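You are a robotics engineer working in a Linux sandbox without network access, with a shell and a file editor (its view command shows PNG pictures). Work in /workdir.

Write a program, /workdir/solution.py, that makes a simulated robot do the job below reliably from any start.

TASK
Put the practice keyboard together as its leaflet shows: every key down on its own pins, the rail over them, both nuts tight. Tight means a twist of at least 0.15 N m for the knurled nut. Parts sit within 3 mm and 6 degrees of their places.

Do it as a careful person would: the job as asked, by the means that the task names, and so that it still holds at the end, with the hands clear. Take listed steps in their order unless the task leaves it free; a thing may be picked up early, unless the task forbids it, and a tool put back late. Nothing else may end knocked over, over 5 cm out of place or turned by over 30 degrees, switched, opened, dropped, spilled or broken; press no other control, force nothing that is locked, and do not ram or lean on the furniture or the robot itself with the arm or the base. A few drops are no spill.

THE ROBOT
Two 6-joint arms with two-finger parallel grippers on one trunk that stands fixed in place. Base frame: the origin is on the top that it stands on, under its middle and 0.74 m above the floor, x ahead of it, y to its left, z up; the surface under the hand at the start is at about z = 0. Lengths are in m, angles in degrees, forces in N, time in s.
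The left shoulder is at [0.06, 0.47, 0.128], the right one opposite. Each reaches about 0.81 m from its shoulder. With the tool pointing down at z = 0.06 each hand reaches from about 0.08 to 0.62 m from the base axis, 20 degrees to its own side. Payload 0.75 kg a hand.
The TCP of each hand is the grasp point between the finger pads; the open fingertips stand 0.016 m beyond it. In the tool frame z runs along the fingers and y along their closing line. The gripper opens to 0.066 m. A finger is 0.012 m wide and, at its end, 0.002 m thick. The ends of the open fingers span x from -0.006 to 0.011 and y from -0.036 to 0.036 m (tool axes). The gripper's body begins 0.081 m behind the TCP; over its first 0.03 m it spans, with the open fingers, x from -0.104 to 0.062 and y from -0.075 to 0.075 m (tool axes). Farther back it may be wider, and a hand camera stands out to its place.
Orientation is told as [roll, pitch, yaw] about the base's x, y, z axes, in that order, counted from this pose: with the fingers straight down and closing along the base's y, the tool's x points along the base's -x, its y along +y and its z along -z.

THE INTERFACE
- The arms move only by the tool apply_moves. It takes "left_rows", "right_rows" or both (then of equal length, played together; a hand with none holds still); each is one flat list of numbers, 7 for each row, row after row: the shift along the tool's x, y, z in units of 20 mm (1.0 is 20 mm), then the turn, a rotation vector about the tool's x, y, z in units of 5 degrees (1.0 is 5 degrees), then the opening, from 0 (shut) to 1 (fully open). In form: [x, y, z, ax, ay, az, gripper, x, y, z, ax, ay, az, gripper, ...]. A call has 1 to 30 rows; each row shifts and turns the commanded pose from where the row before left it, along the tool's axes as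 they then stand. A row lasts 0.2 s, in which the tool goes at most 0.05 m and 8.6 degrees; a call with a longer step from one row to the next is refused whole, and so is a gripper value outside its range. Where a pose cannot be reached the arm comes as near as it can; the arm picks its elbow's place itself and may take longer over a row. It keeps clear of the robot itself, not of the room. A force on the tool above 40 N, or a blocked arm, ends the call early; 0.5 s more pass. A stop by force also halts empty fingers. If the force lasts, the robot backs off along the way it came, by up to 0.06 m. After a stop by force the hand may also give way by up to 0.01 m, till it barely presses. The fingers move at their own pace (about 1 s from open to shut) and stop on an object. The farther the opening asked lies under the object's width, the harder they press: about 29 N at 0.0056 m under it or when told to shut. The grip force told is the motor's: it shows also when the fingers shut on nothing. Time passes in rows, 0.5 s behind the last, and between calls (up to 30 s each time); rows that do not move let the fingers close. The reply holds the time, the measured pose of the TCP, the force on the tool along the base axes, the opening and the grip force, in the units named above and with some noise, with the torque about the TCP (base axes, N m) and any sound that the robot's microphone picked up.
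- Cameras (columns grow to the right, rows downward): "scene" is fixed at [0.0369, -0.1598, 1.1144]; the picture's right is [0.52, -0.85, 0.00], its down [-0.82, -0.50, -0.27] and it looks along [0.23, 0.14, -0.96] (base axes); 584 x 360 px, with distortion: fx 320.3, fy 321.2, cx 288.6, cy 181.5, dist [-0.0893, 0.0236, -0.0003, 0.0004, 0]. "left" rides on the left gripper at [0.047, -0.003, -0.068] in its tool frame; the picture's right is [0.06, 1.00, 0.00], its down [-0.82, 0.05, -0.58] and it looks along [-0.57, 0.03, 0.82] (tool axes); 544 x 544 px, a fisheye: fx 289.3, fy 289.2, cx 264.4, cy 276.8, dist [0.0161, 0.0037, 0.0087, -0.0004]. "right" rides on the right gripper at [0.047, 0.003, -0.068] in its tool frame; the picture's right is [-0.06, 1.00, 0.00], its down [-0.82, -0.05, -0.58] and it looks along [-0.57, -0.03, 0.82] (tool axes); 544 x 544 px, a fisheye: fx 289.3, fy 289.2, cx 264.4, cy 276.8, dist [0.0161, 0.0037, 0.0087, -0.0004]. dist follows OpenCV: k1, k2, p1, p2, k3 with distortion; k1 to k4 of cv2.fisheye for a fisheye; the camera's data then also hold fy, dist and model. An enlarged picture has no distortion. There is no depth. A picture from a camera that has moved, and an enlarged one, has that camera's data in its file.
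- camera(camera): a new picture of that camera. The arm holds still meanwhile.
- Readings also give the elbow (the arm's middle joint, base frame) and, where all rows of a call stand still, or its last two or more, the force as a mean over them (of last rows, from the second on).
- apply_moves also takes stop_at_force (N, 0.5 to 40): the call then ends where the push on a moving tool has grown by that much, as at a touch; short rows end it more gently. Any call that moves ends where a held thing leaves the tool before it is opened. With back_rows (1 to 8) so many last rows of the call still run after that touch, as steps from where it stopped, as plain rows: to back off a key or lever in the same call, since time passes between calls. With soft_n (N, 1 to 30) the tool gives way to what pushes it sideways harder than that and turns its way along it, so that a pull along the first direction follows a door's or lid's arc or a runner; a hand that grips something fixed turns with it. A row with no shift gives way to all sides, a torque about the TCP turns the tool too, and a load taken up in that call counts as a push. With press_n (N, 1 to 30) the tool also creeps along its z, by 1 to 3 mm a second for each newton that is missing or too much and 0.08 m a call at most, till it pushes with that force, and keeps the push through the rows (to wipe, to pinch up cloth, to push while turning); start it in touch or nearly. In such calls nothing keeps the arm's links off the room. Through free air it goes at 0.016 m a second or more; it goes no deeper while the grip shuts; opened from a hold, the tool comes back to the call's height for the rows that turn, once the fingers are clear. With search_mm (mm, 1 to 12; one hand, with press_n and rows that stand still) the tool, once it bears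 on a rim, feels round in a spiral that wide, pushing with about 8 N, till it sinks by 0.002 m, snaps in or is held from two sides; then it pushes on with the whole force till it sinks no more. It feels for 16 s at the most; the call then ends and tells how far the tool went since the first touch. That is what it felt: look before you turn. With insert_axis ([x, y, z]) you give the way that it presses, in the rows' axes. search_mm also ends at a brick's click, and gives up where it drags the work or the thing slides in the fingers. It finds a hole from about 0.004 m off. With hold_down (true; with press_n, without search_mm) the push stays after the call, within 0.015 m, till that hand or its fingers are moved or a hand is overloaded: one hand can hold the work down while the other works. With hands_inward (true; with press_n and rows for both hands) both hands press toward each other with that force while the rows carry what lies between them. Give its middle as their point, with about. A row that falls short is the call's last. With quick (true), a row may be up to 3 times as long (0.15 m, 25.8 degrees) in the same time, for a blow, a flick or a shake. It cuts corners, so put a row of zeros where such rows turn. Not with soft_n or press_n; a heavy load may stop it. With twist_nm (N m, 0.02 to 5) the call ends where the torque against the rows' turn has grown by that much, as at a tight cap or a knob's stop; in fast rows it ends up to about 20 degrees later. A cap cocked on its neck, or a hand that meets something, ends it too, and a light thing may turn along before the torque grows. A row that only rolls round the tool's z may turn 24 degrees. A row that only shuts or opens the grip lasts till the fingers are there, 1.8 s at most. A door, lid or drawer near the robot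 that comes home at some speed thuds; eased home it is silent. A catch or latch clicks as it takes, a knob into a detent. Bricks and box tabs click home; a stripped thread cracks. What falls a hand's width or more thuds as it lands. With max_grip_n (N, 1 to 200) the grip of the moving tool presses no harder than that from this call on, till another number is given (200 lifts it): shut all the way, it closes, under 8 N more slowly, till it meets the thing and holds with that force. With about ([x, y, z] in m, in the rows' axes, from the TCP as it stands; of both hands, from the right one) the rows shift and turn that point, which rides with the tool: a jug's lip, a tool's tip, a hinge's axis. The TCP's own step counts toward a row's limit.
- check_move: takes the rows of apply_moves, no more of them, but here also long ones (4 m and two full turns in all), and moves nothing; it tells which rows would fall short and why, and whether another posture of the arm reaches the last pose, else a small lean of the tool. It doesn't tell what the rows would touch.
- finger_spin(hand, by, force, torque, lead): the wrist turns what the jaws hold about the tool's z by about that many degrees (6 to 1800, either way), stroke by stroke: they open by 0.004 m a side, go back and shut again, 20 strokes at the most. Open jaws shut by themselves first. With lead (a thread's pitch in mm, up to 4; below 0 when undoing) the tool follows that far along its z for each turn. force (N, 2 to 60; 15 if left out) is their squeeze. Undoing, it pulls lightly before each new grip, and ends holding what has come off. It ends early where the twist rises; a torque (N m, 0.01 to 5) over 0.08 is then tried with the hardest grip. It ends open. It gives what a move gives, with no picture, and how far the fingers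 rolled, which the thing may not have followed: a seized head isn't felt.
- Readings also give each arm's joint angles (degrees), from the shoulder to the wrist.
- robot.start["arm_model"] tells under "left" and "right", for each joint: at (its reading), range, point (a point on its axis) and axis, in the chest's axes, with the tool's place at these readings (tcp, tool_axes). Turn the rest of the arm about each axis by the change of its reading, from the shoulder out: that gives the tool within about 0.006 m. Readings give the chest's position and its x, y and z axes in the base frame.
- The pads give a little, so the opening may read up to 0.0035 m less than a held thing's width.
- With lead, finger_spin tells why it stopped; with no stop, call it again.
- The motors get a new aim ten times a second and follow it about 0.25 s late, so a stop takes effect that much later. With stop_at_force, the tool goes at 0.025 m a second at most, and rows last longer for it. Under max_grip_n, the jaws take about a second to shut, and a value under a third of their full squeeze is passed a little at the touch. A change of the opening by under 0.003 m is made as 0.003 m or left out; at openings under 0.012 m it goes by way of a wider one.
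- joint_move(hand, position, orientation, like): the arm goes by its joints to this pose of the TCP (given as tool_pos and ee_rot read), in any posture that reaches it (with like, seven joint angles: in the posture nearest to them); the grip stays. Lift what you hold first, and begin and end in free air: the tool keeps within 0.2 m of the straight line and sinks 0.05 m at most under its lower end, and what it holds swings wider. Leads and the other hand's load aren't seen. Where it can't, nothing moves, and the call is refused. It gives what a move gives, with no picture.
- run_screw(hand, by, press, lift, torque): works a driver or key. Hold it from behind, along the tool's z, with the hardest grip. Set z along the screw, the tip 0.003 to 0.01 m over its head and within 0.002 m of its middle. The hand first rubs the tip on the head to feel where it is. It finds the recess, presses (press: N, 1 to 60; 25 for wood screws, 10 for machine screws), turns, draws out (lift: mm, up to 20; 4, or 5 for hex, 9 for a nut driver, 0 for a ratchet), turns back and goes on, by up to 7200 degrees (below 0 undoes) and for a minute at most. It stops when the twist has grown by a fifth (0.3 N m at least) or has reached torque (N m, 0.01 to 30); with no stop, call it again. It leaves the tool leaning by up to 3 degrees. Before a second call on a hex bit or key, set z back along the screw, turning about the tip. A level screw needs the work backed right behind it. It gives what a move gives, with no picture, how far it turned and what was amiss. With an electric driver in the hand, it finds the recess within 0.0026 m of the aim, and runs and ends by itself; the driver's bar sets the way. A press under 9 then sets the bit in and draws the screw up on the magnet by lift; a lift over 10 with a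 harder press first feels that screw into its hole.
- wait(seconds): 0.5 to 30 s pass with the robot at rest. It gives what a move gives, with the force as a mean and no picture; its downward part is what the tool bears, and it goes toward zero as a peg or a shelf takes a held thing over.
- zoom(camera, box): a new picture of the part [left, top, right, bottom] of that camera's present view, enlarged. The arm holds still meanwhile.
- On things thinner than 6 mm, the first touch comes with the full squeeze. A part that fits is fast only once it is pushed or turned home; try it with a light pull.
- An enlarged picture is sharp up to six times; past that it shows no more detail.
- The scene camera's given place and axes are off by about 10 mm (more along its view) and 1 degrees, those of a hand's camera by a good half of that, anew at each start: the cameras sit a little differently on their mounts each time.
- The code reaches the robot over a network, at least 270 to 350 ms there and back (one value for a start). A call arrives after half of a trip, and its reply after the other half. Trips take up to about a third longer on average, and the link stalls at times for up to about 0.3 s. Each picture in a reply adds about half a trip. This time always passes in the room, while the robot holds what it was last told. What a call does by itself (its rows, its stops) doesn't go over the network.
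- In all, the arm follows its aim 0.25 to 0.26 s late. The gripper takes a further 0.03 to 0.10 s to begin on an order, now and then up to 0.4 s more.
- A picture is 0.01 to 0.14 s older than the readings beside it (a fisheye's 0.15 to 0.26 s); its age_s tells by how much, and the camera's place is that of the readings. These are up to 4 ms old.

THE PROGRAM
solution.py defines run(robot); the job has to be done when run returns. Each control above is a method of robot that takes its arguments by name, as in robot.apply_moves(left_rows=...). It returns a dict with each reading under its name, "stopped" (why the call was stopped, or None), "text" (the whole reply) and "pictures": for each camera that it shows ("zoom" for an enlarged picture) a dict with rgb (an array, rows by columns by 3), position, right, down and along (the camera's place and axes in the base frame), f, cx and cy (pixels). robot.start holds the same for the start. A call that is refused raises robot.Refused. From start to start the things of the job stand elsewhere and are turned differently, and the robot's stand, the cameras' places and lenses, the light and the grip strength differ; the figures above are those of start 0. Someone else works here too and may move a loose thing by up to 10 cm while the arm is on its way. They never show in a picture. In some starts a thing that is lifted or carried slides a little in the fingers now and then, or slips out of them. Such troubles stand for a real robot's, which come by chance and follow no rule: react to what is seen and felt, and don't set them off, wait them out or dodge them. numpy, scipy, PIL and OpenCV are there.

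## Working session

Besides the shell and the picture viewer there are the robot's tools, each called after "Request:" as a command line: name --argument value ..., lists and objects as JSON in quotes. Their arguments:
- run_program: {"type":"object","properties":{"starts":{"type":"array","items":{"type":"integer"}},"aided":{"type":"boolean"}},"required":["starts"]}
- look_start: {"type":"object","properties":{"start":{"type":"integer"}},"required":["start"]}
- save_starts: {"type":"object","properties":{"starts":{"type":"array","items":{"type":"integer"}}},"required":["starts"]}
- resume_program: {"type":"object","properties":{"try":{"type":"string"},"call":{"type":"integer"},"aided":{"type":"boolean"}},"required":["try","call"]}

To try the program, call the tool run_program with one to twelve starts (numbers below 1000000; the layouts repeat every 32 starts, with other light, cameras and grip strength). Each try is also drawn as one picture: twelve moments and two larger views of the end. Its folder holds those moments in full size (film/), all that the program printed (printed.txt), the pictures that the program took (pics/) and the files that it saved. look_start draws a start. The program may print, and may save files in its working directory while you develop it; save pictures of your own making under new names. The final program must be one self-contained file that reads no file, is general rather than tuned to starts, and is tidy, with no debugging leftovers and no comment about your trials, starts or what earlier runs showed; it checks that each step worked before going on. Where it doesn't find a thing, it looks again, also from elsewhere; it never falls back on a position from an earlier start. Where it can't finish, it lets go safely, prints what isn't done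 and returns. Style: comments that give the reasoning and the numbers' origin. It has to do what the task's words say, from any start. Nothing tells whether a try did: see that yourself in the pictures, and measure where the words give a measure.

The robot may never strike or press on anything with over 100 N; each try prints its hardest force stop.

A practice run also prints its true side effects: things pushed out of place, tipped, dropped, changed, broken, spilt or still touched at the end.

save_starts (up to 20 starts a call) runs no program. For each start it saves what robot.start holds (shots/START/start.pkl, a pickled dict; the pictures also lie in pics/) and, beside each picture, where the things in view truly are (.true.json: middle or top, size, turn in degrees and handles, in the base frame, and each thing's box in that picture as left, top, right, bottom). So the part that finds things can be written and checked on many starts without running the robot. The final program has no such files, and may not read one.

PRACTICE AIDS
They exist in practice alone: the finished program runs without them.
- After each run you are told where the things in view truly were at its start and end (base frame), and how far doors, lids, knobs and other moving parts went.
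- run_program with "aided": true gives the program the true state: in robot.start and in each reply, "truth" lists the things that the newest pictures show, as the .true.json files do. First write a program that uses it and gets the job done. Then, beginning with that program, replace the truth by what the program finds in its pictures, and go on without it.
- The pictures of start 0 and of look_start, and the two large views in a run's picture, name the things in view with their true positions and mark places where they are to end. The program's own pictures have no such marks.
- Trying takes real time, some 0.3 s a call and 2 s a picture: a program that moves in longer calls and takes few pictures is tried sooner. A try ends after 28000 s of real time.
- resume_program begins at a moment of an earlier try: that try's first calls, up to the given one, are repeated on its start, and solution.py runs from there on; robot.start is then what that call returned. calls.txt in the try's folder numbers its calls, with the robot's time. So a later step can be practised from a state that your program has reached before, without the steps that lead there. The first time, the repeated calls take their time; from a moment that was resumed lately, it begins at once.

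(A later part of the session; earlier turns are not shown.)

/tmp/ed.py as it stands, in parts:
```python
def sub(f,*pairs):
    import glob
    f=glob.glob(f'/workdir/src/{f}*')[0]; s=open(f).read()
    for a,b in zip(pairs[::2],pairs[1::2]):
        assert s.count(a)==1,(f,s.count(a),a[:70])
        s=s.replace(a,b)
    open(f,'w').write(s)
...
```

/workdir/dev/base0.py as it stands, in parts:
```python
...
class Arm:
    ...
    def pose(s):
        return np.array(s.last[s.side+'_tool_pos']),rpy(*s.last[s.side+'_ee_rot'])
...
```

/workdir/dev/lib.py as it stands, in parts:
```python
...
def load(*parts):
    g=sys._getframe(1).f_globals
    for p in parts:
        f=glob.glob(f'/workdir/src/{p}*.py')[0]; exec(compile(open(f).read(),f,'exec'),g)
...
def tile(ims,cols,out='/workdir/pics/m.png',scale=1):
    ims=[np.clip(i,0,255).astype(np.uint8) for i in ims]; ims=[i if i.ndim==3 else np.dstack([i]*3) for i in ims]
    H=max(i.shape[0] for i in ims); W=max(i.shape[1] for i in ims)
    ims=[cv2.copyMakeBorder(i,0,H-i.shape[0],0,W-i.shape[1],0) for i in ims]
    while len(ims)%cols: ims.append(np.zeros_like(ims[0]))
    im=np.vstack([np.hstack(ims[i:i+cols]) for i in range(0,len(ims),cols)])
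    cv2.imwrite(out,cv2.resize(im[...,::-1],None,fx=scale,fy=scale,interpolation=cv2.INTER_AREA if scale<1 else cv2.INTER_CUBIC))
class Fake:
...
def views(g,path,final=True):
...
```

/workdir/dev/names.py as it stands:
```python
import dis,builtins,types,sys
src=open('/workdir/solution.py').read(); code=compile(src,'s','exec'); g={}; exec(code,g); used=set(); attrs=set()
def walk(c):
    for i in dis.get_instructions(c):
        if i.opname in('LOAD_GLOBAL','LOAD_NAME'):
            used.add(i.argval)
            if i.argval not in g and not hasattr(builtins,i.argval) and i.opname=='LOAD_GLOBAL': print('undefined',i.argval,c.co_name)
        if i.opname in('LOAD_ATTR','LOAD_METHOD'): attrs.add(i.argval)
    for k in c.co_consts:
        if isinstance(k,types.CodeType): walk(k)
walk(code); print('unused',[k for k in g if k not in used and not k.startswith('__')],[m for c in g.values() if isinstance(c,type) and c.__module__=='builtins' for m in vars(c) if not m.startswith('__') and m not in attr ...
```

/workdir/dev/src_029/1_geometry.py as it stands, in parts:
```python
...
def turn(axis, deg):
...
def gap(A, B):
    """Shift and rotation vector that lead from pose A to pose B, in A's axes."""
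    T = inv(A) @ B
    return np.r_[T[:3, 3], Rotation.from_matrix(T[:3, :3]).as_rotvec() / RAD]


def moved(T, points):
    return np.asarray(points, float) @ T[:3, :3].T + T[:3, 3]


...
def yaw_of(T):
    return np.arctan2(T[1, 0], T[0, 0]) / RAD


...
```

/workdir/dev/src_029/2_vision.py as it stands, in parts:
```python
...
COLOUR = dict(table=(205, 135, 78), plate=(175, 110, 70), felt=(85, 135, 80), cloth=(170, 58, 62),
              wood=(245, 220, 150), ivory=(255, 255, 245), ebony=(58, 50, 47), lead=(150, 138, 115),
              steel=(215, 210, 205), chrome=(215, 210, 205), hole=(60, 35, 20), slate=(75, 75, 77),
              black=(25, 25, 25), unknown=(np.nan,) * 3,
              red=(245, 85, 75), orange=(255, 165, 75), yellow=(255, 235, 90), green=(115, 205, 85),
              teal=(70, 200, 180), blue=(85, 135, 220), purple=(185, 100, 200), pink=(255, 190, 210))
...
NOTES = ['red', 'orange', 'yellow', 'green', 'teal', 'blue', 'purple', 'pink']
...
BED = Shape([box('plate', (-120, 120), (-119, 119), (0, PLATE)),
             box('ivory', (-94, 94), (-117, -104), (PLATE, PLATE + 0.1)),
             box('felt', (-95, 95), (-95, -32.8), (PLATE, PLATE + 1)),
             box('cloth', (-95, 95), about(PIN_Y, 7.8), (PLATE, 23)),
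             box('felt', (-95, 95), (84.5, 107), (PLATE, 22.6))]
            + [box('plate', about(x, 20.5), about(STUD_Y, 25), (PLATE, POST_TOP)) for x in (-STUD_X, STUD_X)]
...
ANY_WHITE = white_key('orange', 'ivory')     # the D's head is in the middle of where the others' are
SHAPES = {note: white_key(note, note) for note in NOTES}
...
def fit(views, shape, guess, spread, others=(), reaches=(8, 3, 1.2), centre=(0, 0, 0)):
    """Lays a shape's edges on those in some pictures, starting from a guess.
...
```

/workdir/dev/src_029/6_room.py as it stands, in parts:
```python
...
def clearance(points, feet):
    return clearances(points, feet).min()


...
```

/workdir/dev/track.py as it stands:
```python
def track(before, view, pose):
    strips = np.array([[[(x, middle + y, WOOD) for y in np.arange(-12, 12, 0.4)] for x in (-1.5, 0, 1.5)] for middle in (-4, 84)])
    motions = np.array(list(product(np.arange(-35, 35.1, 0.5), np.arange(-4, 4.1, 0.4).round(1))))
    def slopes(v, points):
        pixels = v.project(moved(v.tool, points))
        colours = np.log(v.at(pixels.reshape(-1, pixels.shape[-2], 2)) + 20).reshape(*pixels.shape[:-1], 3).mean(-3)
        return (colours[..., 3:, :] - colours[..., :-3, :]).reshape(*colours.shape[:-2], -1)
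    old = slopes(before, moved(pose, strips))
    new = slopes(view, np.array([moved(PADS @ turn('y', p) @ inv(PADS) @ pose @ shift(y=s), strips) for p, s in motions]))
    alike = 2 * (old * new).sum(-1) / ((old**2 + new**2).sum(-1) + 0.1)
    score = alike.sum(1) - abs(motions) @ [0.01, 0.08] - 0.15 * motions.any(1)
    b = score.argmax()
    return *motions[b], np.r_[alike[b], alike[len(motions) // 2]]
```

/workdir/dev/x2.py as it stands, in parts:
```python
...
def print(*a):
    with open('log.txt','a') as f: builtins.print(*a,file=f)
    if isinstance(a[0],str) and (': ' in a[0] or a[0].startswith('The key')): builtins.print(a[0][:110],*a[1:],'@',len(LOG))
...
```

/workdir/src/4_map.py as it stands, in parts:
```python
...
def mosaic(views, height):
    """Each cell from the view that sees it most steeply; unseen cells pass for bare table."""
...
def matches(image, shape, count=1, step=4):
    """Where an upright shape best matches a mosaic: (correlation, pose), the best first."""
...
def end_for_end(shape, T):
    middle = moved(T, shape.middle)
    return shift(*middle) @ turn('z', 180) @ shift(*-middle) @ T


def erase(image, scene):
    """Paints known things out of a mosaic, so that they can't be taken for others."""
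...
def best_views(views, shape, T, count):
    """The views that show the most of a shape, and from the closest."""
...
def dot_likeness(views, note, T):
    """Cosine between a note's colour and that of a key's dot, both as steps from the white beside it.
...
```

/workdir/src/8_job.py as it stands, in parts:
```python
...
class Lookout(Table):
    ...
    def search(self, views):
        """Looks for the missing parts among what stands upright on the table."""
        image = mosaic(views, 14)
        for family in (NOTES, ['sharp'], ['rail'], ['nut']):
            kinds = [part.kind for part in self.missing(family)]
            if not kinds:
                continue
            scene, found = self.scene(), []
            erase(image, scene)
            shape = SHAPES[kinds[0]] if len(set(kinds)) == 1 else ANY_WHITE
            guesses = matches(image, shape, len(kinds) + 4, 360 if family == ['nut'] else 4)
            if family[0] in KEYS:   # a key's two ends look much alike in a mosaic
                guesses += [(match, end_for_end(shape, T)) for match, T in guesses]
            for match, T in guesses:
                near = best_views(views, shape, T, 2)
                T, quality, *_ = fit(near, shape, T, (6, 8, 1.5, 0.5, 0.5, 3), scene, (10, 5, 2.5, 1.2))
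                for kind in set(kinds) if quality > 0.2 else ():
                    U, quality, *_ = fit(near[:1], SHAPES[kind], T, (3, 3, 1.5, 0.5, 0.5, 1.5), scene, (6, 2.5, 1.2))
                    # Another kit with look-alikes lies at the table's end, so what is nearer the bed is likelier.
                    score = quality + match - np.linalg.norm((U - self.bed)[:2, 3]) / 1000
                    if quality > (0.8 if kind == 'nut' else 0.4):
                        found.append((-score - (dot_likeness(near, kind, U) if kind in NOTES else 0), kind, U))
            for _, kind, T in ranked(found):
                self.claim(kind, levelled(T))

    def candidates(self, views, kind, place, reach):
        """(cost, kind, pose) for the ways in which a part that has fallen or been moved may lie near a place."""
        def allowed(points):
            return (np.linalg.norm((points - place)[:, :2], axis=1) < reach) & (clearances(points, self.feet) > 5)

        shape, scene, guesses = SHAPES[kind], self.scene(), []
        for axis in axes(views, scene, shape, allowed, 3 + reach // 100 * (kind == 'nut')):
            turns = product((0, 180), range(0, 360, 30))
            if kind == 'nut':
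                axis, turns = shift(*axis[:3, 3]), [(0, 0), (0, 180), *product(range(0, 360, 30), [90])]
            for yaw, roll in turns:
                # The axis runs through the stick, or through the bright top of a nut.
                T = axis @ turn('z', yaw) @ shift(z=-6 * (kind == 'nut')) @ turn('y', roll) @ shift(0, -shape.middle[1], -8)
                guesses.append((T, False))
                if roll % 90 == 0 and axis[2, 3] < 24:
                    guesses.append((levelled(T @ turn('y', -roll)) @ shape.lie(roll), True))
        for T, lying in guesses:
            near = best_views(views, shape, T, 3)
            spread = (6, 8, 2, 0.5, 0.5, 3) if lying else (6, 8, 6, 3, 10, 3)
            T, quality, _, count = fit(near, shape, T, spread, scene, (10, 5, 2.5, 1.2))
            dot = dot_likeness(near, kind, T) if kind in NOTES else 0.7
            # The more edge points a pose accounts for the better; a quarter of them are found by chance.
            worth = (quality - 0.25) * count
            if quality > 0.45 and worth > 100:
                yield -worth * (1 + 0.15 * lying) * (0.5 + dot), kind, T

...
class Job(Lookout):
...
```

```bash
cd /workdir; ls runs | tail -30; cat dev/lib.py; cat dev/x2.py; cat dev/mk.sh; cat dev/h0.py
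```

```text
024_start139
024_start143
024_start144
024_start145
024_start146
024_start151
024_start156
024_start157
024_start158
025_start131
025_start140
026_start158
027_start130
027_start146
027_start157
028_start130
028_start133
028_start146
029_start166
029_start167
029_start170
029_start171
029_start173
029_start175
029_start176
029_start177
029_start183
029_start188
029_start189
029_start190
import glob,pickle,numpy as np,cv2,sys,json,time
def load(*parts):
    g=sys._getframe(1).f_globals
    for p in parts:
        f=glob.glob(f'/workdir/src/{p}*.py')[0]; exec(compile(open(f).read(),f,'exec'),g)
np.set_printoptions(precision=2,suppress=True,linewidth=200)
def tile(ims,cols,out='/workdir/pics/m.png',scale=1):
    ims=[np.clip(i,0,255).astype(np.uint8) for i in ims]; ims=[i if i.ndim==3 else np.dstack([i]*3) for i in ims]
    H=max(i.shape[0] for i in ims); W=max(i.shape[1] for i in ims)
    ims=[cv2.copyMakeBorder(i,0,H-i.shape[0],0,W-i.shape[1],0) for i in ims]
    while len(ims)%cols: ims.append(np.zeros_like(ims[0]))
    im=np.vstack([np.hstack(ims[i:i+cols]) for i in range(0,len(ims),cols)])
    cv2.imwrite(out,cv2.resize(im[...,::-1],None,fx=scale,fy=scale,interpolation=cv2.INTER_AREA if scale<1 else cv2.INTER_CUBIC))
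class Fake:
    def __init__(s,n): s.start=pickle.load(open(f'/workdir/shots/{n%32}/start.pkl','rb'))
def overlay(g,view,shape,T,others=(),scale=1.5,reach=1.2):
    im=cv2.resize(view.rgb,None,fx=scale,fy=scale,interpolation=cv2.INTER_CUBIC).clip(0,255).astype(np.uint8)
    e=g['find_edges'](view,shape,T,list(others),reach)
    if e is None: return im
    P,u,n,sc,off,score=e; w=(score*np.exp(-0.5*(off/np.hypot(0.24*sc,0.6)[:,None])**2)).sum(1)
    for p,k in zip(u,w): cv2.circle(im,tuple(map(int,(p+0.5)*scale)),1,(0,255,255) if k>0.3 else (255,0,255),-1)
    return im
def views(g,path,final=True):
    st=int(path.split('start')[1].split('/')[0]); log=sum((pickle.load(open(f,'rb')) for f in sorted(glob.glob(path+'/log*.pkl'))),[]); out=[]
    A={s:g['Arm'](Fake(st),s) for s in ('left','right')}
    log=[l for l in log if 'pic' in l]
    files=[f for f in sorted(glob.glob(path+'/pics/*.png'),key=lambda f:int(f.split('/')[-1].split('_')[0])) if '/000_' not in f and 'scene' not in f]
    for l,f in zip(log,files):
        if 'rgb' not in l['pic']: l['pic']['rgb']=cv2.imread(f)[...,::-1]
    for l in log:
        if 'rgb' not in l['pic']: l['pic']['rgb']=cv2.imdecode(l['jpg'],1)[...,::-1]
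    for s,a in A.items():
        L=[l for l in log if l['side']==s]
        if L: a.errors=L[-1]['errors']
    for l in log:
        a=A[l['side']]; e=a.errors if final else l['errors']
        a.width=l['width']; v=g['View'](l['pic'],a,l['q']); v.pose,v.tool=a.true_camera(l['q'],e),a.true_tool(l['q'],e); v.tag=l['tag']; v.n=len(out); v.log=l; out.append(v)
    return A,out
def refine(g,make,p0,step,cases,spread=(2,3,3,2,1,1),rounds=3):
    """joint fit of shape parameters and poses; cases = [[view,T,others]]"""
    p=np.array(p0,float); fit,fe,moved,nudge=g['fit'],g['find_edges'],g['moved'],g['nudge']
    for r in range(rounds):
        sh=make(p); Hs=np.diag(1/np.square(np.array(step,float)*6)); b=np.zeros(len(p)); Q=[]
        alt=[make(p+d) for d in np.eye(len(p))*1e-3]
        for c in cases:
            v,T,oth=c; T,q,_=fit(v,sh,T,spread,oth,(3,1.5,1.2)); c[1]=T; Q.append(q)
            e=fe(v,sh,T,oth,2.5 if r==0 else 1.5)
            if e is None: continue
            P,u,n,sc,off,score=e
            idx=[np.flatnonzero((sh.points==x).all(1))[0] for x in P]
            ac=lambda U,X:((v.project(moved(U,X))-u)*n).sum(1)
            J=np.stack([ac(T@nudge(d),P)/0.02 for d in 0.02*np.eye(6)],1)
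            K=np.stack([ac(T,a.points[idx])/1e-3 if len(a.points)==len(sh.points) else 0*sc for a in alt],1)
            sg=np.hypot((1.5 if r==0 else 0.7 if r<rounds-1 else 0.4)*sc,0.6); vote=score*np.exp(-0.5*(off/sg[:,None])**2); f=vote.sum(1); w=f/(f+.15)/np.hypot(0.25*sc,0.6)**2/6; m=(vote*off).sum(1)/(f+1e-9)
            A=J.T@(J*w[:,None])+np.diag(1/np.square(np.array(spread,float))); B=J.T@(K*w[:,None])
            Hs+=K.T@(K*w[:,None])-B.T@np.linalg.solve(A,B); b+=K.T@(w*m)-B.T@np.linalg.solve(A,J.T@(w*m))
        p+=np.linalg.solve(Hs,b); print('q %.2f'%np.mean(Q),p)
    print('sd',np.sqrt(np.diag(np.linalg.inv(Hs)))); return p
def true_pose(g,k):
    n=k['name'].split()[0]; c=np.array(k['centre'])*1000; T=g['flat'](c[0],c[1],k['yaw'])
    if n in g['NOTES']: return n,T@g['shift'](g['PIN_X'][n]-g['HEAD_X'][n],6)
    if n=='sharp': return n,T@g['shift'](0,-20)
    if n=='knurled': return 'nut',T
    if 'bed' in k['name']: return 'bed',T
    if 'rail' in k['name']: return 'rail',T@g['turn']('z',90)
    return None,T
def drops(g):
    """(run, first view, state before the review) for every recovery that was logged with states"""
    out=[]
    for r in sorted(glob.glob('/workdir/runs/02[1-9]_start*')+glob.glob('/workdir/runs/0[3-9]*_start*')):
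        try: S=pickle.load(open(r+'/states.pkl','rb'))
        except Exception: continue
        out+=[(r,s) for s in S]
    return out


import pickle,builtins,traceback,time
np.set_printoptions(precision=2,suppress=True,linewidth=200)
LOG=[]; TRUTH=[]; TAG=['']
def _look(self):
    r=self.robot.camera(camera=self.side); p=r['pictures'][self.side]; v=self.view(p)
    LOG.append(dict(tag=TAG[0],side=self.side,q=v.q,pic={k:x for k,x in p.items() if k!='rgb'},width=self.width,errors=self.errors.copy(),fits=[],truth=r.get('truth'),t=self.reply.get('t'),jpg=cv2.imencode('.jpg',np.ascontiguousarray(p['rgb'])[...,::-1],[cv2.IMWRITE_JPEG_QUALITY,95,cv2.IMWRITE_JPEG_SAMPLING_FACTOR,cv2.IMWRITE_JPEG_SAMPLING_FACTOR_444])[1]))
    v.n=len(LOG)-1; v.log=LOG[-1]; TRUTH.append(r.get('truth') or []); return v
Arm.look=_look
def print(*a):
    with open('log.txt','a') as f: builtins.print(*a,file=f)
    if isinstance(a[0],str) and (': ' in a[0] or a[0].startswith('The key')): builtins.print(a[0][:110],*a[1:],'@',len(LOG))
def gs(g):
    R=Rotation.from_matrix((turn('y',g.lie)@g.pose@turn('y',180))[:3,:3]).as_euler('ZYX',degrees=True); return '%d/%d/%d/%d'%(g.y,*R.round())
def named(truth,part): return [k for k in truth or [] if k['name'].split()[0]==part.kind or part.kind in('rail','nut') and part.kind in k['name']]
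def tr(arm,part):
    K=named(arm.reply.get('truth'),part) or named(TRUTH[-1] if TRUTH else [],part)
    if not K: return ''
    k=min(K,key=lambda k:np.linalg.norm(1000*np.array(k['centre'])-arm.tool[:3,3])); return (k['centre'],k['tilt'],k['yaw'])
def err(part):
    c=moved(part.pose,part.shape.bounds.mean(0)); K=[k for t in TRUTH[-20:] for k in named(t,part)] or [k for t in TRUTH for k in named(t,part)]
    return 'err %.0f'%min((np.linalg.norm(1000*np.array(k['centre'])-c) for k in K),default=-1)
_install=Job.install
def install(self,kind,seats):
    TAG[0]=kind; self.save(); return _install(self,kind,seats)
Job.install=install
def save(self):
    STATES.append(dict(n=len(LOG),t=max(a.reply['t'] for a in self.arms),bed=self.bed,feet=self.feet,parts=[(p.kind,p.pose,p.seat) for p in self.parts],arms=[(a.errors,a.lag.copy(),a.picture_shift) for a in self.arms]))
Job.save=save; STATES=[]
_recover=Job.recover
def recover(self): self.save(); return _recover(self)
Job.recover=recover
CALLS=[]
_play=Arm.play
def play(self,commands,**o):
    c0=self.command.copy(); ok=False
    try: _play(self,commands,**o); ok=True
    finally:
        r=self.reply; CALLS.append((self.side,len(LOG),r['t'],np.array([c0,*commands],np.float32),self.q.copy(),self.lag.copy(),r[self.side+'_force'],r[self.side+'_ft_torque'],self.width,self.opening))
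        if not ok and 'torque grew' not in r['text']: print('    TEXT',r['text'][:400].replace('\n',' | '),self.q-commands[-1])
Arm.play=play
_run=run
def run(robot):
    try: _run(robot)
    except SystemError: pass
    except Exception: builtins.print(traceback.format_exc()[-260:])
    finally: pickle.dump(LOG[:150],open('log.pkl','wb')); pickle.dump(LOG[150:],open('log2.pkl','wb')); pickle.dump(CALLS,open('calls.pkl','wb')); pickle.dump(STATES,open('states.pkl','wb')); builtins.print('cpu %.0f'%time.process_time())
#!/bin/bash
# usage: dev/mk.sh part-files... < extra
cd /workdir
( for f in "$@"; do cat src/$f*.py; done; cat ) > solution.py
import sys; sys.path.insert(0,'/workdir/dev')
from lib import *
def case(g,name):
    c=pickle.load(open(f'/workdir/dev/set/{name}.pkl','rb'))
    class R: start=Fake(c['start']).start
    job=g['Job'](R); A={a.side:a for a in job.arms}; V=[]
    for side,pic,q,e,w in c['views']:
        A[side].errors=e; A[side].width=w; v=g['View'](pic,A[side],q); v.n=len(V); v.log={'fits':[]}; V.append(v)
    job.bed=c['bed']; job.feet=c['feet']
    for p,(k,T,seat) in zip(job.parts,c['parts']): p.pose,p.seat=T,seat
    return job,V,c['lost']
NAMES=sorted(f.split('/')[-1][:-4] for f in glob.glob('/workdir/dev/set/*.pkl'))
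```

```bash
cd /workdir; d=$(ls -d runs/*029*189* 2>/dev/null || ls -d runs/*189*); echo $d; ls $d | head -30; grep -n "found\|^cal\|red:" $d/printed.txt | head -50; cat dev/n23.py | head -50
```

```text
runs/029_start189
calls.pkl
calls.txt
film
film.png
log.pkl
log.txt
log2.pkl
pics
printed.txt
solution.py
states.pkl
1:red: it is not where it was @ 37
2:red: no hand gets to it @ 44
import sys; sys.path.insert(0,'dev')
from lib import *
load(1,2,3,4,5,6,7)
H=pickle.load(open('dev/holds3.pkl','rb'))
def mk(c):
    v=View.__new__(View); v.__dict__.update(c['d']); v.rgb=cv2.imdecode(c['jpg'],1).astype(np.float32); v.fingers=fingers(c['d']['width']); return v
tilt=lambda T:np.degrees(np.arccos(min(1,T[2,2])))
PADS=shift(z=TIP/2)
exec(open('dev/track.py').read())
E=[]; t0=time.time(); nm=0
for q in H:
    V=[mk(c) for c in q]; pose=inv(V[0].tool)@q[0]['T']
    if pose[2,2]>-0.8 or not -30<(inv(pose)@PADS)[1,3]<-8 or q[0]['T'][2,2]<0.9: continue
    for a,v,c in zip(V,V[1:],q[1:]):
        sh=SHAPES[c['kind']]; sc=[(BED if k=='bed' else SHAPES[k],T) for k,T in c['scene']]
        P=tracked(a,v,pose); qq=-1; pivot=slide=info=0
        if P is not None:
            nm+=1; pivot=1
            T,qq,*_=fit([v],sh,v.tool@P,(1,1,.8,.7 if c['kind']=='sharp' else 3,.5,.5),sc,(6,2.5,1.2),moved(inv(P),[0,0,TIP/2])); pose=inv(v.tool)@T if qq>0.25 else P
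        if c['truth'] is None or np.linalg.norm(1000*np.array(c['truth']['centre'])-moved(v.tool@pose,sh.middle))>30: continue
        tt=c['truth']['tilt']; e=tilt(v.tool@pose)-tt; eo=tilt(c['T'])-tt; E.append((e,eo))
        if abs(e)>1.9 or '-v' in sys.argv and (abs(eo)>2.5 or pivot or slide): print(c['run'],c['n'],c['kind'],'true',tt,'old %.1f new %.1f'%(tilt(c['T']),tilt(v.tool@pose)),pivot,slide,info,'%.2f'%qq)
E=abs(np.array(E)); print(len(E),'moved',nm,(E>1.9).sum(0),(E>4).sum(0),E.mean(0),time.time()-t0)
```

```bash
cd /workdir; head -60 runs/029_start189/log.txt; cat > dev/o1.py <<'E'
import sys; sys.path.insert(0,'dev')
from lib import *
load(1,2,3,4,5,6,7,8)
run=sys.argv[1]
A,V=views(globals(),run)
S=pickle.load(open(run+'/states.pkl','rb'))[0]
n=S['n']; print(n)
sv=[v for v in V[:n-18]]
im=mosaic(sv,14)
tile([im[::-1,::-1]*np.array(COLOUR['table'])],1,scale=1.8)
E
python3 dev/o1.py runs/029_start189
```

```text
   anchor left [-0.02  0.35  0.08  0.01 -0.08 -0.01]
   anchor left [-0.1  -0.02  0.42 -0.02 -0.3  -0.08]
   anchor left [ 0.05  0.01 -0.04  0.01 -0.31  0.14]
   anchor left [-0.    0.18 -0.46  0.03  0.15 -0.05]
   anchor right [-0.37 -0.44  0.38  0.   -0.24 -0.37]
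   anchor right [-0.19  0.04 -0.    0.08 -0.01 -0.31]
   anchor right [-0.08 -0.21  0.3   0.01  0.01 -0.09]
   anchor right [-0.02  0.09  0.46 -0.06 -0.15 -0.1 ]
   anchor right [ 0.04  0.41 -0.6   0.07  0.18  0.28]
   anchor left [ 0.17 -0.34  0.36 -0.1   0.28  0.18]
   anchor left [-0.01  0.    0.15  0.2  -0.09 -0.31]
cal 18 [0.21 0.15 0.35 0.16 0.08 0.05] [248.79 -39.45] 89.13723206379369
  found blue [ 346.4  -192.82    0.  ] -90 0 tilt 0 err 2
  found yellow [473.57  -6.83   0.  ] 2 0 tilt 0 err 2
  found pink [309.18 252.64   0.  ] -95 0 tilt 0 err 2
  found purple [ 302.56 -388.78    0.  ] -80 0 tilt 0 err 2
  found teal [325.22 148.26   0.  ] -83 0 tilt 0 err 2
  found green [ 305.37 -448.01    0.  ] 91 0 tilt 0 err 4
  found orange [337.76 431.8    0.  ] -116 0 tilt 0 err 2
  found red [475.41 247.3    0.  ] 3 0 tilt 0 err 545
  found sharp [ 203.88 -323.03    0.  ] -81 0 tilt 0 err 3
  found sharp [261.51 334.59   0.  ] -80 0 tilt 0 err 3
  found sharp [331.55 199.11   0.  ] -90 0 tilt 0 err 2
  found sharp [ 325.9  -486.54    0.  ] -87 0 tilt 0 err 4
  found sharp [ 596.44 -381.32    0.  ] 72 0 tilt 0 err 3
  found nut [ 415.39 -115.98    0.  ] 0 0 tilt 0 err 2
  found nut [ 402.39 -237.73    0.  ] 0 0 tilt 0 err 120
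red left -18/90/0/0 (array([97.24, 62.07]), 171) t 257.9
  sight 36 0.06 [ 7.75 -1.09 -0.17  0.04 -0.01 -3.84] -0.42
red: it is not where it was
  review yellow 0.64 [-0.11 -1.4  -0.19 -0.02  0.59 -0.01]
  review teal 0.68 [ 0.2  -0.5   0.59 -0.38  0.35  0.06]
  review pink 0.75 [ 0.17 -0.79  0.13 -0.24  0.12  0.14]
  review sharp 0.69 [ 0.53 -0.29  0.23 -0.27 -0.18  0.33]
  found rail [483.02 227.5   -1.19] -177 0 tilt 0 err 2
  found red [532.68  67.61  11.16] 0 180 tilt 141 err 440
FREE rail left 0 0/90/0/0 14.0 False
  sight 40 0.93 [ 0.49 -0.08 -0.73 -0.03 -0.01 -0.1 ] 
  sight 41 0.70 [ 0.24 -0.05  0.38 -0.1   0.01  0.13] 
  down -0.9 0.5 -1.5
  width 21.0 22
  held 42 0.61 3 [-0.13  0.25  0.79  1.29  0.05 -0.21]
  held 43 1.00 1 [ 0.19 -0.05  0.53 -0.39  0.04  0.14]
red: no hand gets to it
   anchor left [ 0.4  -0.12  0.02  0.17 -0.02  0.43]
   anchor right [-0.24 -0.6  -0.31  0.18 -0.2  -0.15]
  found red [ 227.05 -230.8     0.  ] -88 0 tilt 0 err 2
red right -18/90/0/0 goal t 536.1
   anchor right [ 0.03 -0.44  0.5   0.06 -0.21  0.11]
  sight 68 1.00 [-0.2  -0.14 -0.44  0.08  0.01 -0.09] 0.97
  sight 69 1.00 [0.05 0.32 0.17 0.08 0.   0.01] 0.70
  down -0.5 0.8 0.5
  width 12.3 13
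  held 70 0.97 1 [ 0.12 -0.32  0.22  0.17  0.02  0.16]
  held 71 unmoved
  bed 71 ['0.62'] [ 0.5  -0.16  0.39  0.   -0.01  0.05]
  held 72 unmoved
  bed 72 ['0.48'] [-0.18 -0.19  0.38 -0.   -0.01 -0.02]
  settled [ 0.51 -0.15 28.7 ] ([0.244, -0.123, 0.062], 0, 89.0)
  held 73 unmoved
36
```

View /workdir/pics/m.png

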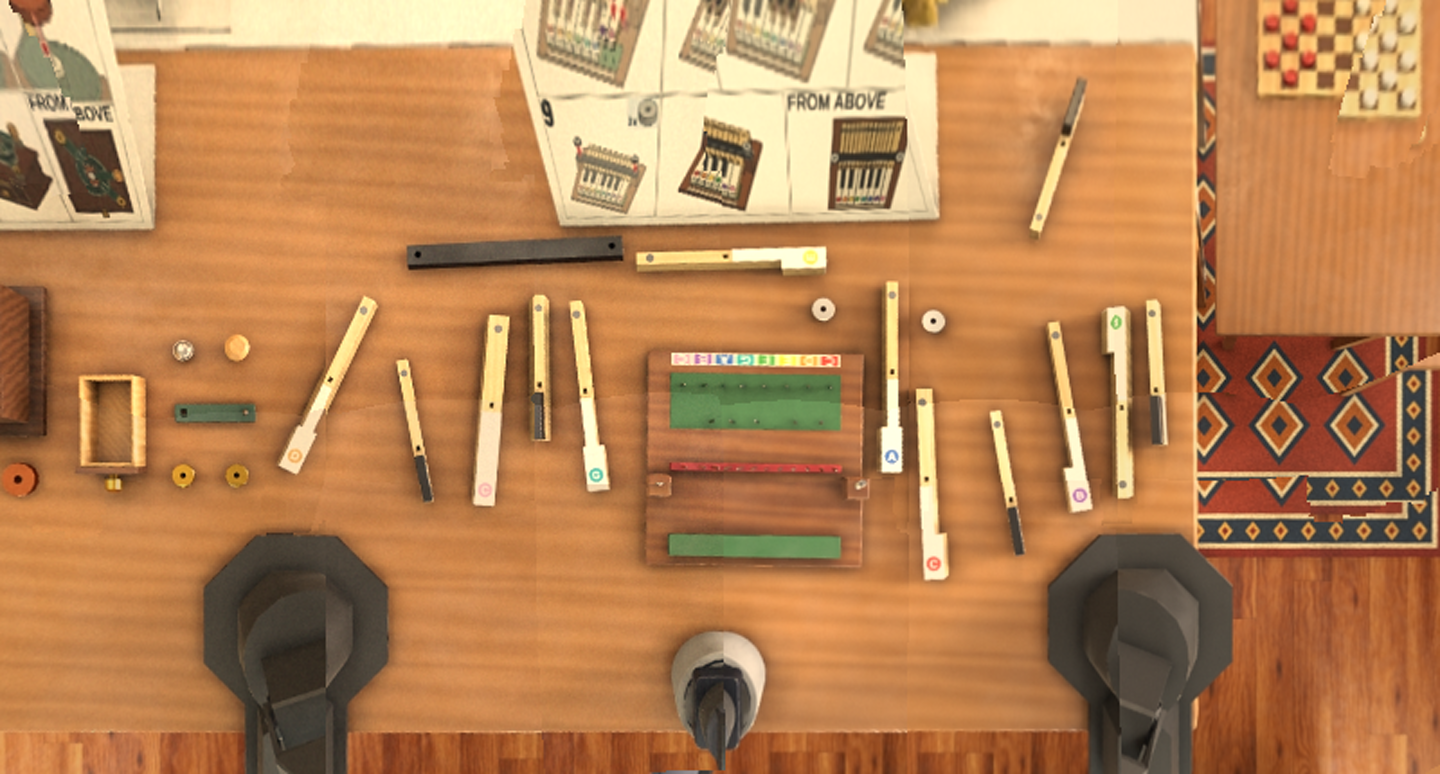

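```bash
cd /workdir; cat > dev/o2.py <<'E'
import sys; sys.path.insert(0,'dev')
from lib import *
load(1,2,3,4,5,6,7,8)
run=sys.argv[1]
A,V=views(globals(),run)
S=pickle.load(open(run+'/states.pkl','rb'))[0]
n=S['n']
sv=[v for v in V[:n-18]]
im=mosaic(sv,14); scene=[(BED,S['bed'])]
erase(im,scene)
for m,T in matches(im,ANY_WHITE,16):
    out=[]
    for U in (T,end_for_end(ANY_WHITE,T)):
        near=best_views(sv,ANY_WHITE,U,2)
        W,q,*_=fit(near,ANY_WHITE,U,(6,8,1.5,.5,.5,3),scene,(10,5,2.5,1.2))
        best=max(((fit(near[:1],SHAPES[k],W,(3,3,1.5,.5,.5,1.5),scene,(6,2.5,1.2)),k) for k in NOTES),key=lambda r:r[0][1]+dot_likeness(near,r[1],r[0][0]))
        out.append('%.2f %s %.2f dot %.2f'%(q,best[1],best[0][1],dot_likeness(near,best[1],best[0][0])))
    print('%.2f'%m,T[:2,3],round(yaw_of(T)),out)
E
OMP_NUM_THREADS=1 python3 dev/o2.py runs/029_start189
```

```text
0.89 [325.75 148.6 ] -84 ['0.68 teal 0.58 dot 0.96', '0.34 blue 0.32 dot 0.72']
0.88 [338.15 430.51] -116 ['0.66 orange 0.65 dot 0.94', '0.39 orange 0.39 dot 0.41']
0.87 [ 301.99 -386.54] -80 ['0.52 purple 0.80 dot 0.92', '0.41 blue 0.52 dot 0.68']
0.86 [ 346.49 -191.37] -88 ['0.62 blue 0.78 dot 0.96', '0.46 blue 0.42 dot 0.77']
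0.84 [ 304.28 -447.27] 92 ['0.63 green 0.72 dot 0.91', '0.47 blue 0.40 dot 0.45']
0.80 [472.35  -7.1 ] 0 ['0.48 yellow 0.79 dot 0.95', '0.40 blue 0.38 dot 0.73']
0.74 [310.02 251.48] -96 ['0.47 pink 0.98 dot 0.85', '0.27 pink 0.75 dot 0.03']
0.73 [ 376.74 -484.49] -88 ['0.29 orange 0.22 dot 0.69', '0.28 blue 0.27 dot 0.20']
0.73 [ 251.8 -230.7] -88 ['0.22 blue 0.21 dot 0.08', '0.27 red 0.28 dot 0.88']
0.68 [ 193.78 -326.43] 100 ['0.34 purple 0.49 dot 0.65', '0.57 yellow 0.51 dot 0.48']
0.66 [477.78 247.91] 4 ['0.24 red 0.40 dot 0.59', '0.22 purple 0.39 dot 0.30']
0.64 [ 561.72 -372.1 ] 72 ['0.37 yellow 0.35 dot 0.58', '0.46 yellow 0.45 dot -0.08']
0.62 [311.24 344.17] -80 ['0.34 orange 0.36 dot 0.59', '0.48 blue 0.48 dot 0.25']
0.61 [294.95 626.07] 4 ['0.14 orange 0.10 dot 0.80', '0.13 blue 0.08 dot 0.42']
0.60 [317.79 197.59] 92 ['0.24 blue 0.23 dot 0.67', '0.27 yellow 0.26 dot 0.32']
0.60 [477.67  98.95] 176 ['0.25 teal 0.22 dot 0.27', '0.22 orange 0.21 dot 0.45']
```

```bash
cd /workdir; cat dev/ed.py; python3 - <<'E'
import sys; sys.path.insert(0,'dev')
from ed import *
sub(8,"""        for family in (NOTES, ['sharp'], ['rail'], ['nut']):
            kinds""","""        # White keys with a doubtful dot wait till all else is painted out, or a look-alike might be taken for them.
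        for family, clear in ((NOTES, 0.8), (['sharp'], 0), (['rail'], 0), (['nut'], 0), (NOTES, 0.3)):
            kinds""",
"""                    # Another kit with look-alikes lies at the table's end, so what is nearer the bed is likelier.
                    score = quality + match - np.linalg.norm((U - self.bed)[:2, 3]) / 1000
                    if quality > (0.8 if kind == 'nut' else 0.4):
                        found.append((-score - (dot_likeness(near, kind, U) if kind in NOTES else 0), kind, U))
""","""                    dot = dot_likeness(near, kind, U) if kind in NOTES else 1
                    if quality > (0.8 if kind == 'nut' else 0.4) and dot > clear:
                        # Another kit with look-alikes lies at the table's end, so what is nearer the bed is likelier.
                        found.append((np.linalg.norm((U - self.bed)[:2, 3]) / 1000 - quality - match - dot, kind, U))
""",
"""            if quality > 0.45 and worth > 100:
""","""            if quality > 0.45 and worth > 100 and clearance(moved(T, [shape.middle]), self.feet) > 5:
""")
E
cat > dev/o3.py <<'E'
import sys; sys.path.insert(0,'dev')
from lib import *
import builtins
load(1,2,3,4,5,6,7,8)
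err=lambda p:''
def print(*a): pass
for run in sys.argv[1:]:
    try:
        S=pickle.load(open(run+'/states.pkl','rb'))[0]; A,V=views(globals(),run)
    except Exception as e: continue
    if not S['n'] or V[0].tag: continue
    st=int(run.split('start')[1]); sv=V[:S['n']-18]; t0=time.time()
    job=Job(Fake(st)); job.bed=S['bed']; job.feet=S['feet']; job.search(sv)
    out=[]
    for p in job.parts:
        if p.pose is None: out.append(p.kind+' MISSING'); continue
        d=[gap(T,p.pose) for k,T,_ in S['parts'] if k==p.kind and T is not None]
        if p.kind=='rail': d+=[gap(T@turn('z',180),p.pose) for k,T,_ in S['parts'] if k==p.kind and T is not None]
        if not any(abs(g[:2]).max()<4 and (abs(g[5])<3 or p.kind=='nut') for g in d): out.append('%s differs %s %d'%(p.kind,p.pose[:2,3],yaw_of(p.pose)))
    builtins.print(run,st%32,len(sv),out,'%.0fs'%(time.time()-t0),flush=True)
E
ls -d runs/02[1-9]*| wc -l; (OMP_NUM_THREADS=1 python3 dev/o3.py runs/029* runs/021* runs/022* > /tmp/o3a.txt 2>&1 &) ; OMP_NUM_THREADS=1 timeout 560 python3 dev/o3.py runs/02[3-8]* > /tmp/o3b.txt 2>&1; cat /tmp/o3a.txt /tmp/o3b.txt
```

```text
def sub(f,*pairs):
    import glob
    f=glob.glob(f'/workdir/src/{f}*')[0]; s=open(f).read()
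    for a,b in zip(pairs[::2],pairs[1::2]):
        assert s.count(a)==1,(f,s.count(a),a[:70])
        s=s.replace(a,b)
    open(f,'w').write(s)
def cut(f,a,b,new):
    import glob
    f=glob.glob(f'/workdir/src/{f}*')[0]; s=open(f).read()
    assert s.count(a)==1,(f,s.count(a),a[:70]); i=s.index(a); j=s.index(b,i+1) if b else len(s)
    open(f,'w').write(s[:i]+new+s[j:])
58
runs/029_start166 6 18 [] 37s
runs/029_start167 7 18 [] 36s
runs/029_start170 10 18 [] 35s
runs/029_start171 11 18 [] 32s
runs/029_start173 13 18 [] 34s
runs/023_start100 4 18 [] 36s
runs/023_start101 5 18 [] 38s
runs/023_start102 6 18 [] 35s
runs/023_start103 7 18 [] 32s
runs/023_start104 8 18 [] 33s
runs/023_start105 9 18 [] 31s
```

```bash
cd /workdir; cat runs/029_start190/printed.txt; grep -n "^pink\|^FREE" runs/029_start190/log.txt; awk '/^pink/{f=1} /^sharp /{if(f)exit} f' runs/029_start190/log.txt | grep -v anchor | cut -c1-170 | head -90
```

```text
orange: stopped in row 7 (left hand): the held thing left the tool; the commanded pose is now the measured one @ 45
pink: stopped in row 9 (right hand): the held thing left the tool; the commanded pose is now the measured one @ 101
pink: the fingers closed to 17 mm @ 128
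pink: the fingers closed to 24 mm @ 144
rail: stopped in row 1 (left hand): the held thing left the tool; the commanded pose is now the measured one @ 201
The keyboard is together and both nuts are tight. @ 264
cpu 397
168:pink right -18/90/-10/0 goal t 757.4
175:pink: stopped in row 9 (right hand): the held thing left the tool; the commanded pose is now the measured one
180:FREE pink right 90 30/-90/0/12 14.0 True
199:FREE pink left 180 15/90/0/0 14.0 True
216:FREE pink right 180 15/90/0/0 14.0 True
221:pink: the fingers closed to 17 mm
224:FREE pink right 270 30/90/0/0 14.0 True
242:FREE pink left 90 30/90/0/-12 14.0 True
249:pink: the fingers closed to 24 mm
253:pink right -18/90/0/0 goal t 1403.0
pink right -18/90/-10/0 goal t 757.4
  sight 98 1.00 [ 0.45 -0.13  0.78 -0.19 -0.01  0.01] 0.94
  sight 99 0.99 [-0.12  0.12  0.27 -0.06  0.02 -0.04] 0.91
  down -0.4 -0.3 -0.6
  width 21.7 22.4
  held 100 1.00 1 [ 0.54 -0.01  0.84  0.08  0.   -0.05]
    TEXT t: 778.1 | left_tool_pos: [0.2789, 0.465, 0.2032] | left_ee_rot: [-2.3, 0.1, 1.8] | left_force: [-0.3, 0.5, 0.0] | left_ft_torque: [-0.03, 0.0, -0.04] | left_ope
pink: stopped in row 9 (right hand): the held thing left the tool; the commanded pose is now the measured one
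  bed 101 ['0.47'] [ 0.03 -0.78 -0.43 -0.29  0.29 -0.07]
  review sharp 0.56 [-0.17  0.06  1.34 -0.14  1.29 -0.46]
  found pink [292.17 -47.83  22.22] 87 90 tilt 127 err 9
FREE pink right 90 30/-90/0/12 14.0 True
  sight 104 0.68 [ 3.11  0.5  -0.7   0.19  0.86 -0.37] 0.70
  sight 105 0.69 [ 5.46  0.73  2.78  0.08 -8.14 -0.75] 0.70
  down 0.0 -0.5 2.6
  width 15.4 16
  held 106 0.35 7 [-2.38 -0.31  0.1   0.58 -0.06 -3.87]
  held 107 0.27 7 [-1.59  0.19 -0.19  0.21 -0.12 -2.35]
  taker 108 0.17 [-0.46 -0.83  0.02 -0.03  0.01  1.66]
  taker 109 0.11 [ 1.12 -0.09 -0.24  0.22  0.08  0.94]
  down 0.8 1.6 -0.8
  width 21.8 22.4
  held 110 0.29 7 [-0.49  0.13  0.17  0.05 -0.    1.16]
  held 111 0.82 3 [ 0.07 -0.16 -0.23 -0.65  0.01 -0.13]
  review sharp 0.58 [ 0.22 -0.29 -0.03 -0.25  0.03  0.38]
  found pink [197.47 -31.75  19.56] 146 180 tilt 179 err 5
FREE pink left 180 15/90/0/0 14.0 True
  sight 115 1.00 [ 0.37  2.35  0.08 -0.14 -0.    0.16] 0.70
  sight 116 0.95 [ 0.06  0.93 -0.15 -0.14  0.    0.02] 0.70
  down -0.7 0.4 0.2
  width 21.4 22.4
  held 117 0.95 1 [-0.01 -0.31 -0.54 -0.68  0.01 -0.01]
  held 118 0.34 7 [-0.    0.2  -0.27 -1.18 -0.01  0.04]
  taker 119 0.72 [-20.13 -16.27  -0.96   0.7   -0.12   0.2 ]
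  taker 120 0.74 [ 0.79 -3.   -0.   -0.03  0.02 -0.5 ]
  down 0.2 0.5 -0.1
  width 17.1 16
  held 121 0.59 3 [ 1.19  0.05  0.36 -0.03  0.03  0.12]
  held 122 0.79 3 [-0.04 -1.13  0.16 -0.04  0.01 -1.34]
  bed 125 ['0.45', '0.45'] [ 0.33  1.07 -1.18 -0.5   0.27 -0.01]
  found pink [ 186.04 -264.25   21.56] -173 180 tilt 167 err 6
FREE pink right 180 15/90/0/0 14.0 True
  sight 126 0.58 [ 1.18  4.76  5.94 -0.83 -4.48  0.96] 0.70
  sight 127 0.51 [-1.35  0.05  6.78  2.75  1.51 -1.11] 0.70
  down 0.5 0.5 3.7
  width 17.4 22.4
pink: the fingers closed to 17 mm
  bed 129 ['0.36', '0.36'] [ 0.07 -1.09  0.55 -0.62 -0.02  0.14]
  found pink [ 178.11 -278.46   10.71] -173 270 tilt 89 err 5
FREE pink right 270 30/90/0/0 14.0 True
  sight 131 0.80 [ 2.21 -2.98  0.61 -0.01  0.04  0.03] 0.70
  sight 132 0.80 [ 0.52 -1.49  0.04 -0.04  0.01  0.08] 0.70
  down 0.2 -0.5 0.2
  width 15.5 16
  held 133 0.94 1 [ 1.14  0.03  0.08 -0.15  0.01  1.01]
  held 134 0.79 3 [ 0.59 -0.28 -0.06  0.01 -0.02  0.23]
  taker 135 0.61 [-5.77  4.69  1.11  0.37 -0.54 -1.51]
  taker 136 0.66 [-0.03  0.71 -0.61  0.27 -0.02 -0.09]
  down -0.0 -0.1 1.0
  width 21.7 22.4
  held 137 0.47 7 [-0.25  1.1   0.87  0.09 -0.01  0.74]
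  held 138 1.00 1 [-0.07  0.05  0.01 -0.08 -0.   -0.04]
  review sharp 0.51 [ 0.47  0.12 -0.02 -0.02 -0.86 -0.02]
  found pink [197.65 -46.46  16.8 ] -32 90 tilt 123 err 6
  found sharp [329.58  -6.     1.17] -90 0 tilt 2 err 4
FREE pink left 90 30/90/0/-12 14.0 True
  sight 142 0.74 [-1.5  -1.25 -0.27 -0.17  5.66 -0.13] 0.70
  sight 143 0.73 [-0.88  0.14 -0.21 -0.02  2.93 -0.14] 0.70
  down 0.8 0.0 0.6
  width 24.4 16
pink: the fingers closed to 24 mm
  review sharp 0.56 [-0.24 -0.67  1.27 -0.54  1.19 -0.62]
  found pink [196.16 -46.61   2.03] 146 0 tilt 0 err 5
pink right -18/90/0/0 goal t 1403.0
  sight 147 0.87 [ 0.49 -0.14  1.36  0.04 -0.   -0.01] 0.73
  sight 148 0.86 [ 0.1  -0.15 -0.04  0.   -0.01  0.02] 0.58
  down 0.4 0.7 -0.0
  width 21.7 22.4
  held 149 0.99 1 [ 0.36 -1.14  1.95 -0.37 -0.01  0.31]
  held 150 0.72 3 [ 0.06 -0.09  0.36 -0.06 -0.02 -0.  ]
  bed 150 ['0.65'] [-0.28  0.32  0.69 -0.57  0.02  0.08]
  held 151 0.74 3 [-0.04 -0.01 -0.03 -0.14 -0.01  0.01]
  bed 151 ['0.71'] [-0.21  0.39  0.29 -0.55  0.06  0.16]
  settled [ 0.43 -0.06 28.52] ([0.34, -0.306, 0.062], 1, -89.0)
  held 152 unmoved
  bed 152 ['0.70'] [-0.02  0.15  0.19 -0.54  0.07 -0.01]
  off [-0.18  0.19 10.8  -0.21  0.08  0.03] [1.1, -0.2, 3.0] ([0.34, -0.306, 0.044], 1, -89.0)
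  bed 153 ['0.60'] [ 0.13 -0.19  0.51 -0.38  0.21 -0.09]
  SEATED 153 0.93 [-0.05  0.34 -0.9   0.3   0.02  0.14] ([0.34, -0.306, 0.033], 0, -89.0)
```

```bash
cd /workdir; cat /tmp/o3a.txt; pkill -f o3.py; cat dev/x2.py | dev/mk.sh 1 2 3 4 5 6 7 8; python3 dev/names.py; (OMP_NUM_THREADS=1 python3 dev/o3.py runs/029_start189 runs/029_start190 runs/029_start188 runs/029_start183 runs/029_start177 runs/029_start176 runs/029_start175 > /tmp/o3a.txt 2>&1 &) ; OMP_NUM_THREADS=1 timeout 500 python3 dev/mock.py 5 from=10 2>&1 | tail -8; cat /tmp/o3a.txt
```

```text
runs/029_start166 6 18 [] 37s
runs/029_start167 7 18 [] 36s
runs/029_start170 10 18 [] 35s
runs/029_start171 11 18 [] 32s
runs/029_start173 13 18 [] 34s
runs/029_start175 15 18 [] 369s
runs/029_start176 16 18 [] 29s
unused [] []
The keyboard is together and both nuts are tight. @ 61
cpu 113
t 632.3000000000006
runs/029_start189 29 18 ['red differs [ 227.16 -230.08] -87', 'rail differs [482.71 227.12] 2'] 45s
runs/029_start190 30 18 ['nut MISSING'] 34s
```

```bash
cd /workdir; free -m; grep -n "found nut" runs/029_start190/log.txt; sleep 200; cat /tmp/o3a.txt; python3 dev/o1.py runs/029_start190
```

```text
               total        used        free      shared  buff/cache   available
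Mem:            3984        1818        1543          13         857        2166
Swap:              0           0           0
22:  found nut [ 503.   -480.97    0.  ] 0 0 tilt 0 err 105
477:  found nut [ 548.61 -574.02    0.  ] 0 0 tilt 0 err 8
runs/029_start189 29 18 ['red differs [ 227.16 -230.08] -87', 'rail differs [482.71 227.12] 2'] 45s
runs/029_start190 30 18 ['nut MISSING'] 34s
runs/029_start188 28 18 [] 41s
runs/029_start183 23 18 [] 28s
runs/029_start177 17 18 [] 31s
runs/029_start176 16 18 [] 33s
runs/029_start175 15 18 [] 31s
36
```

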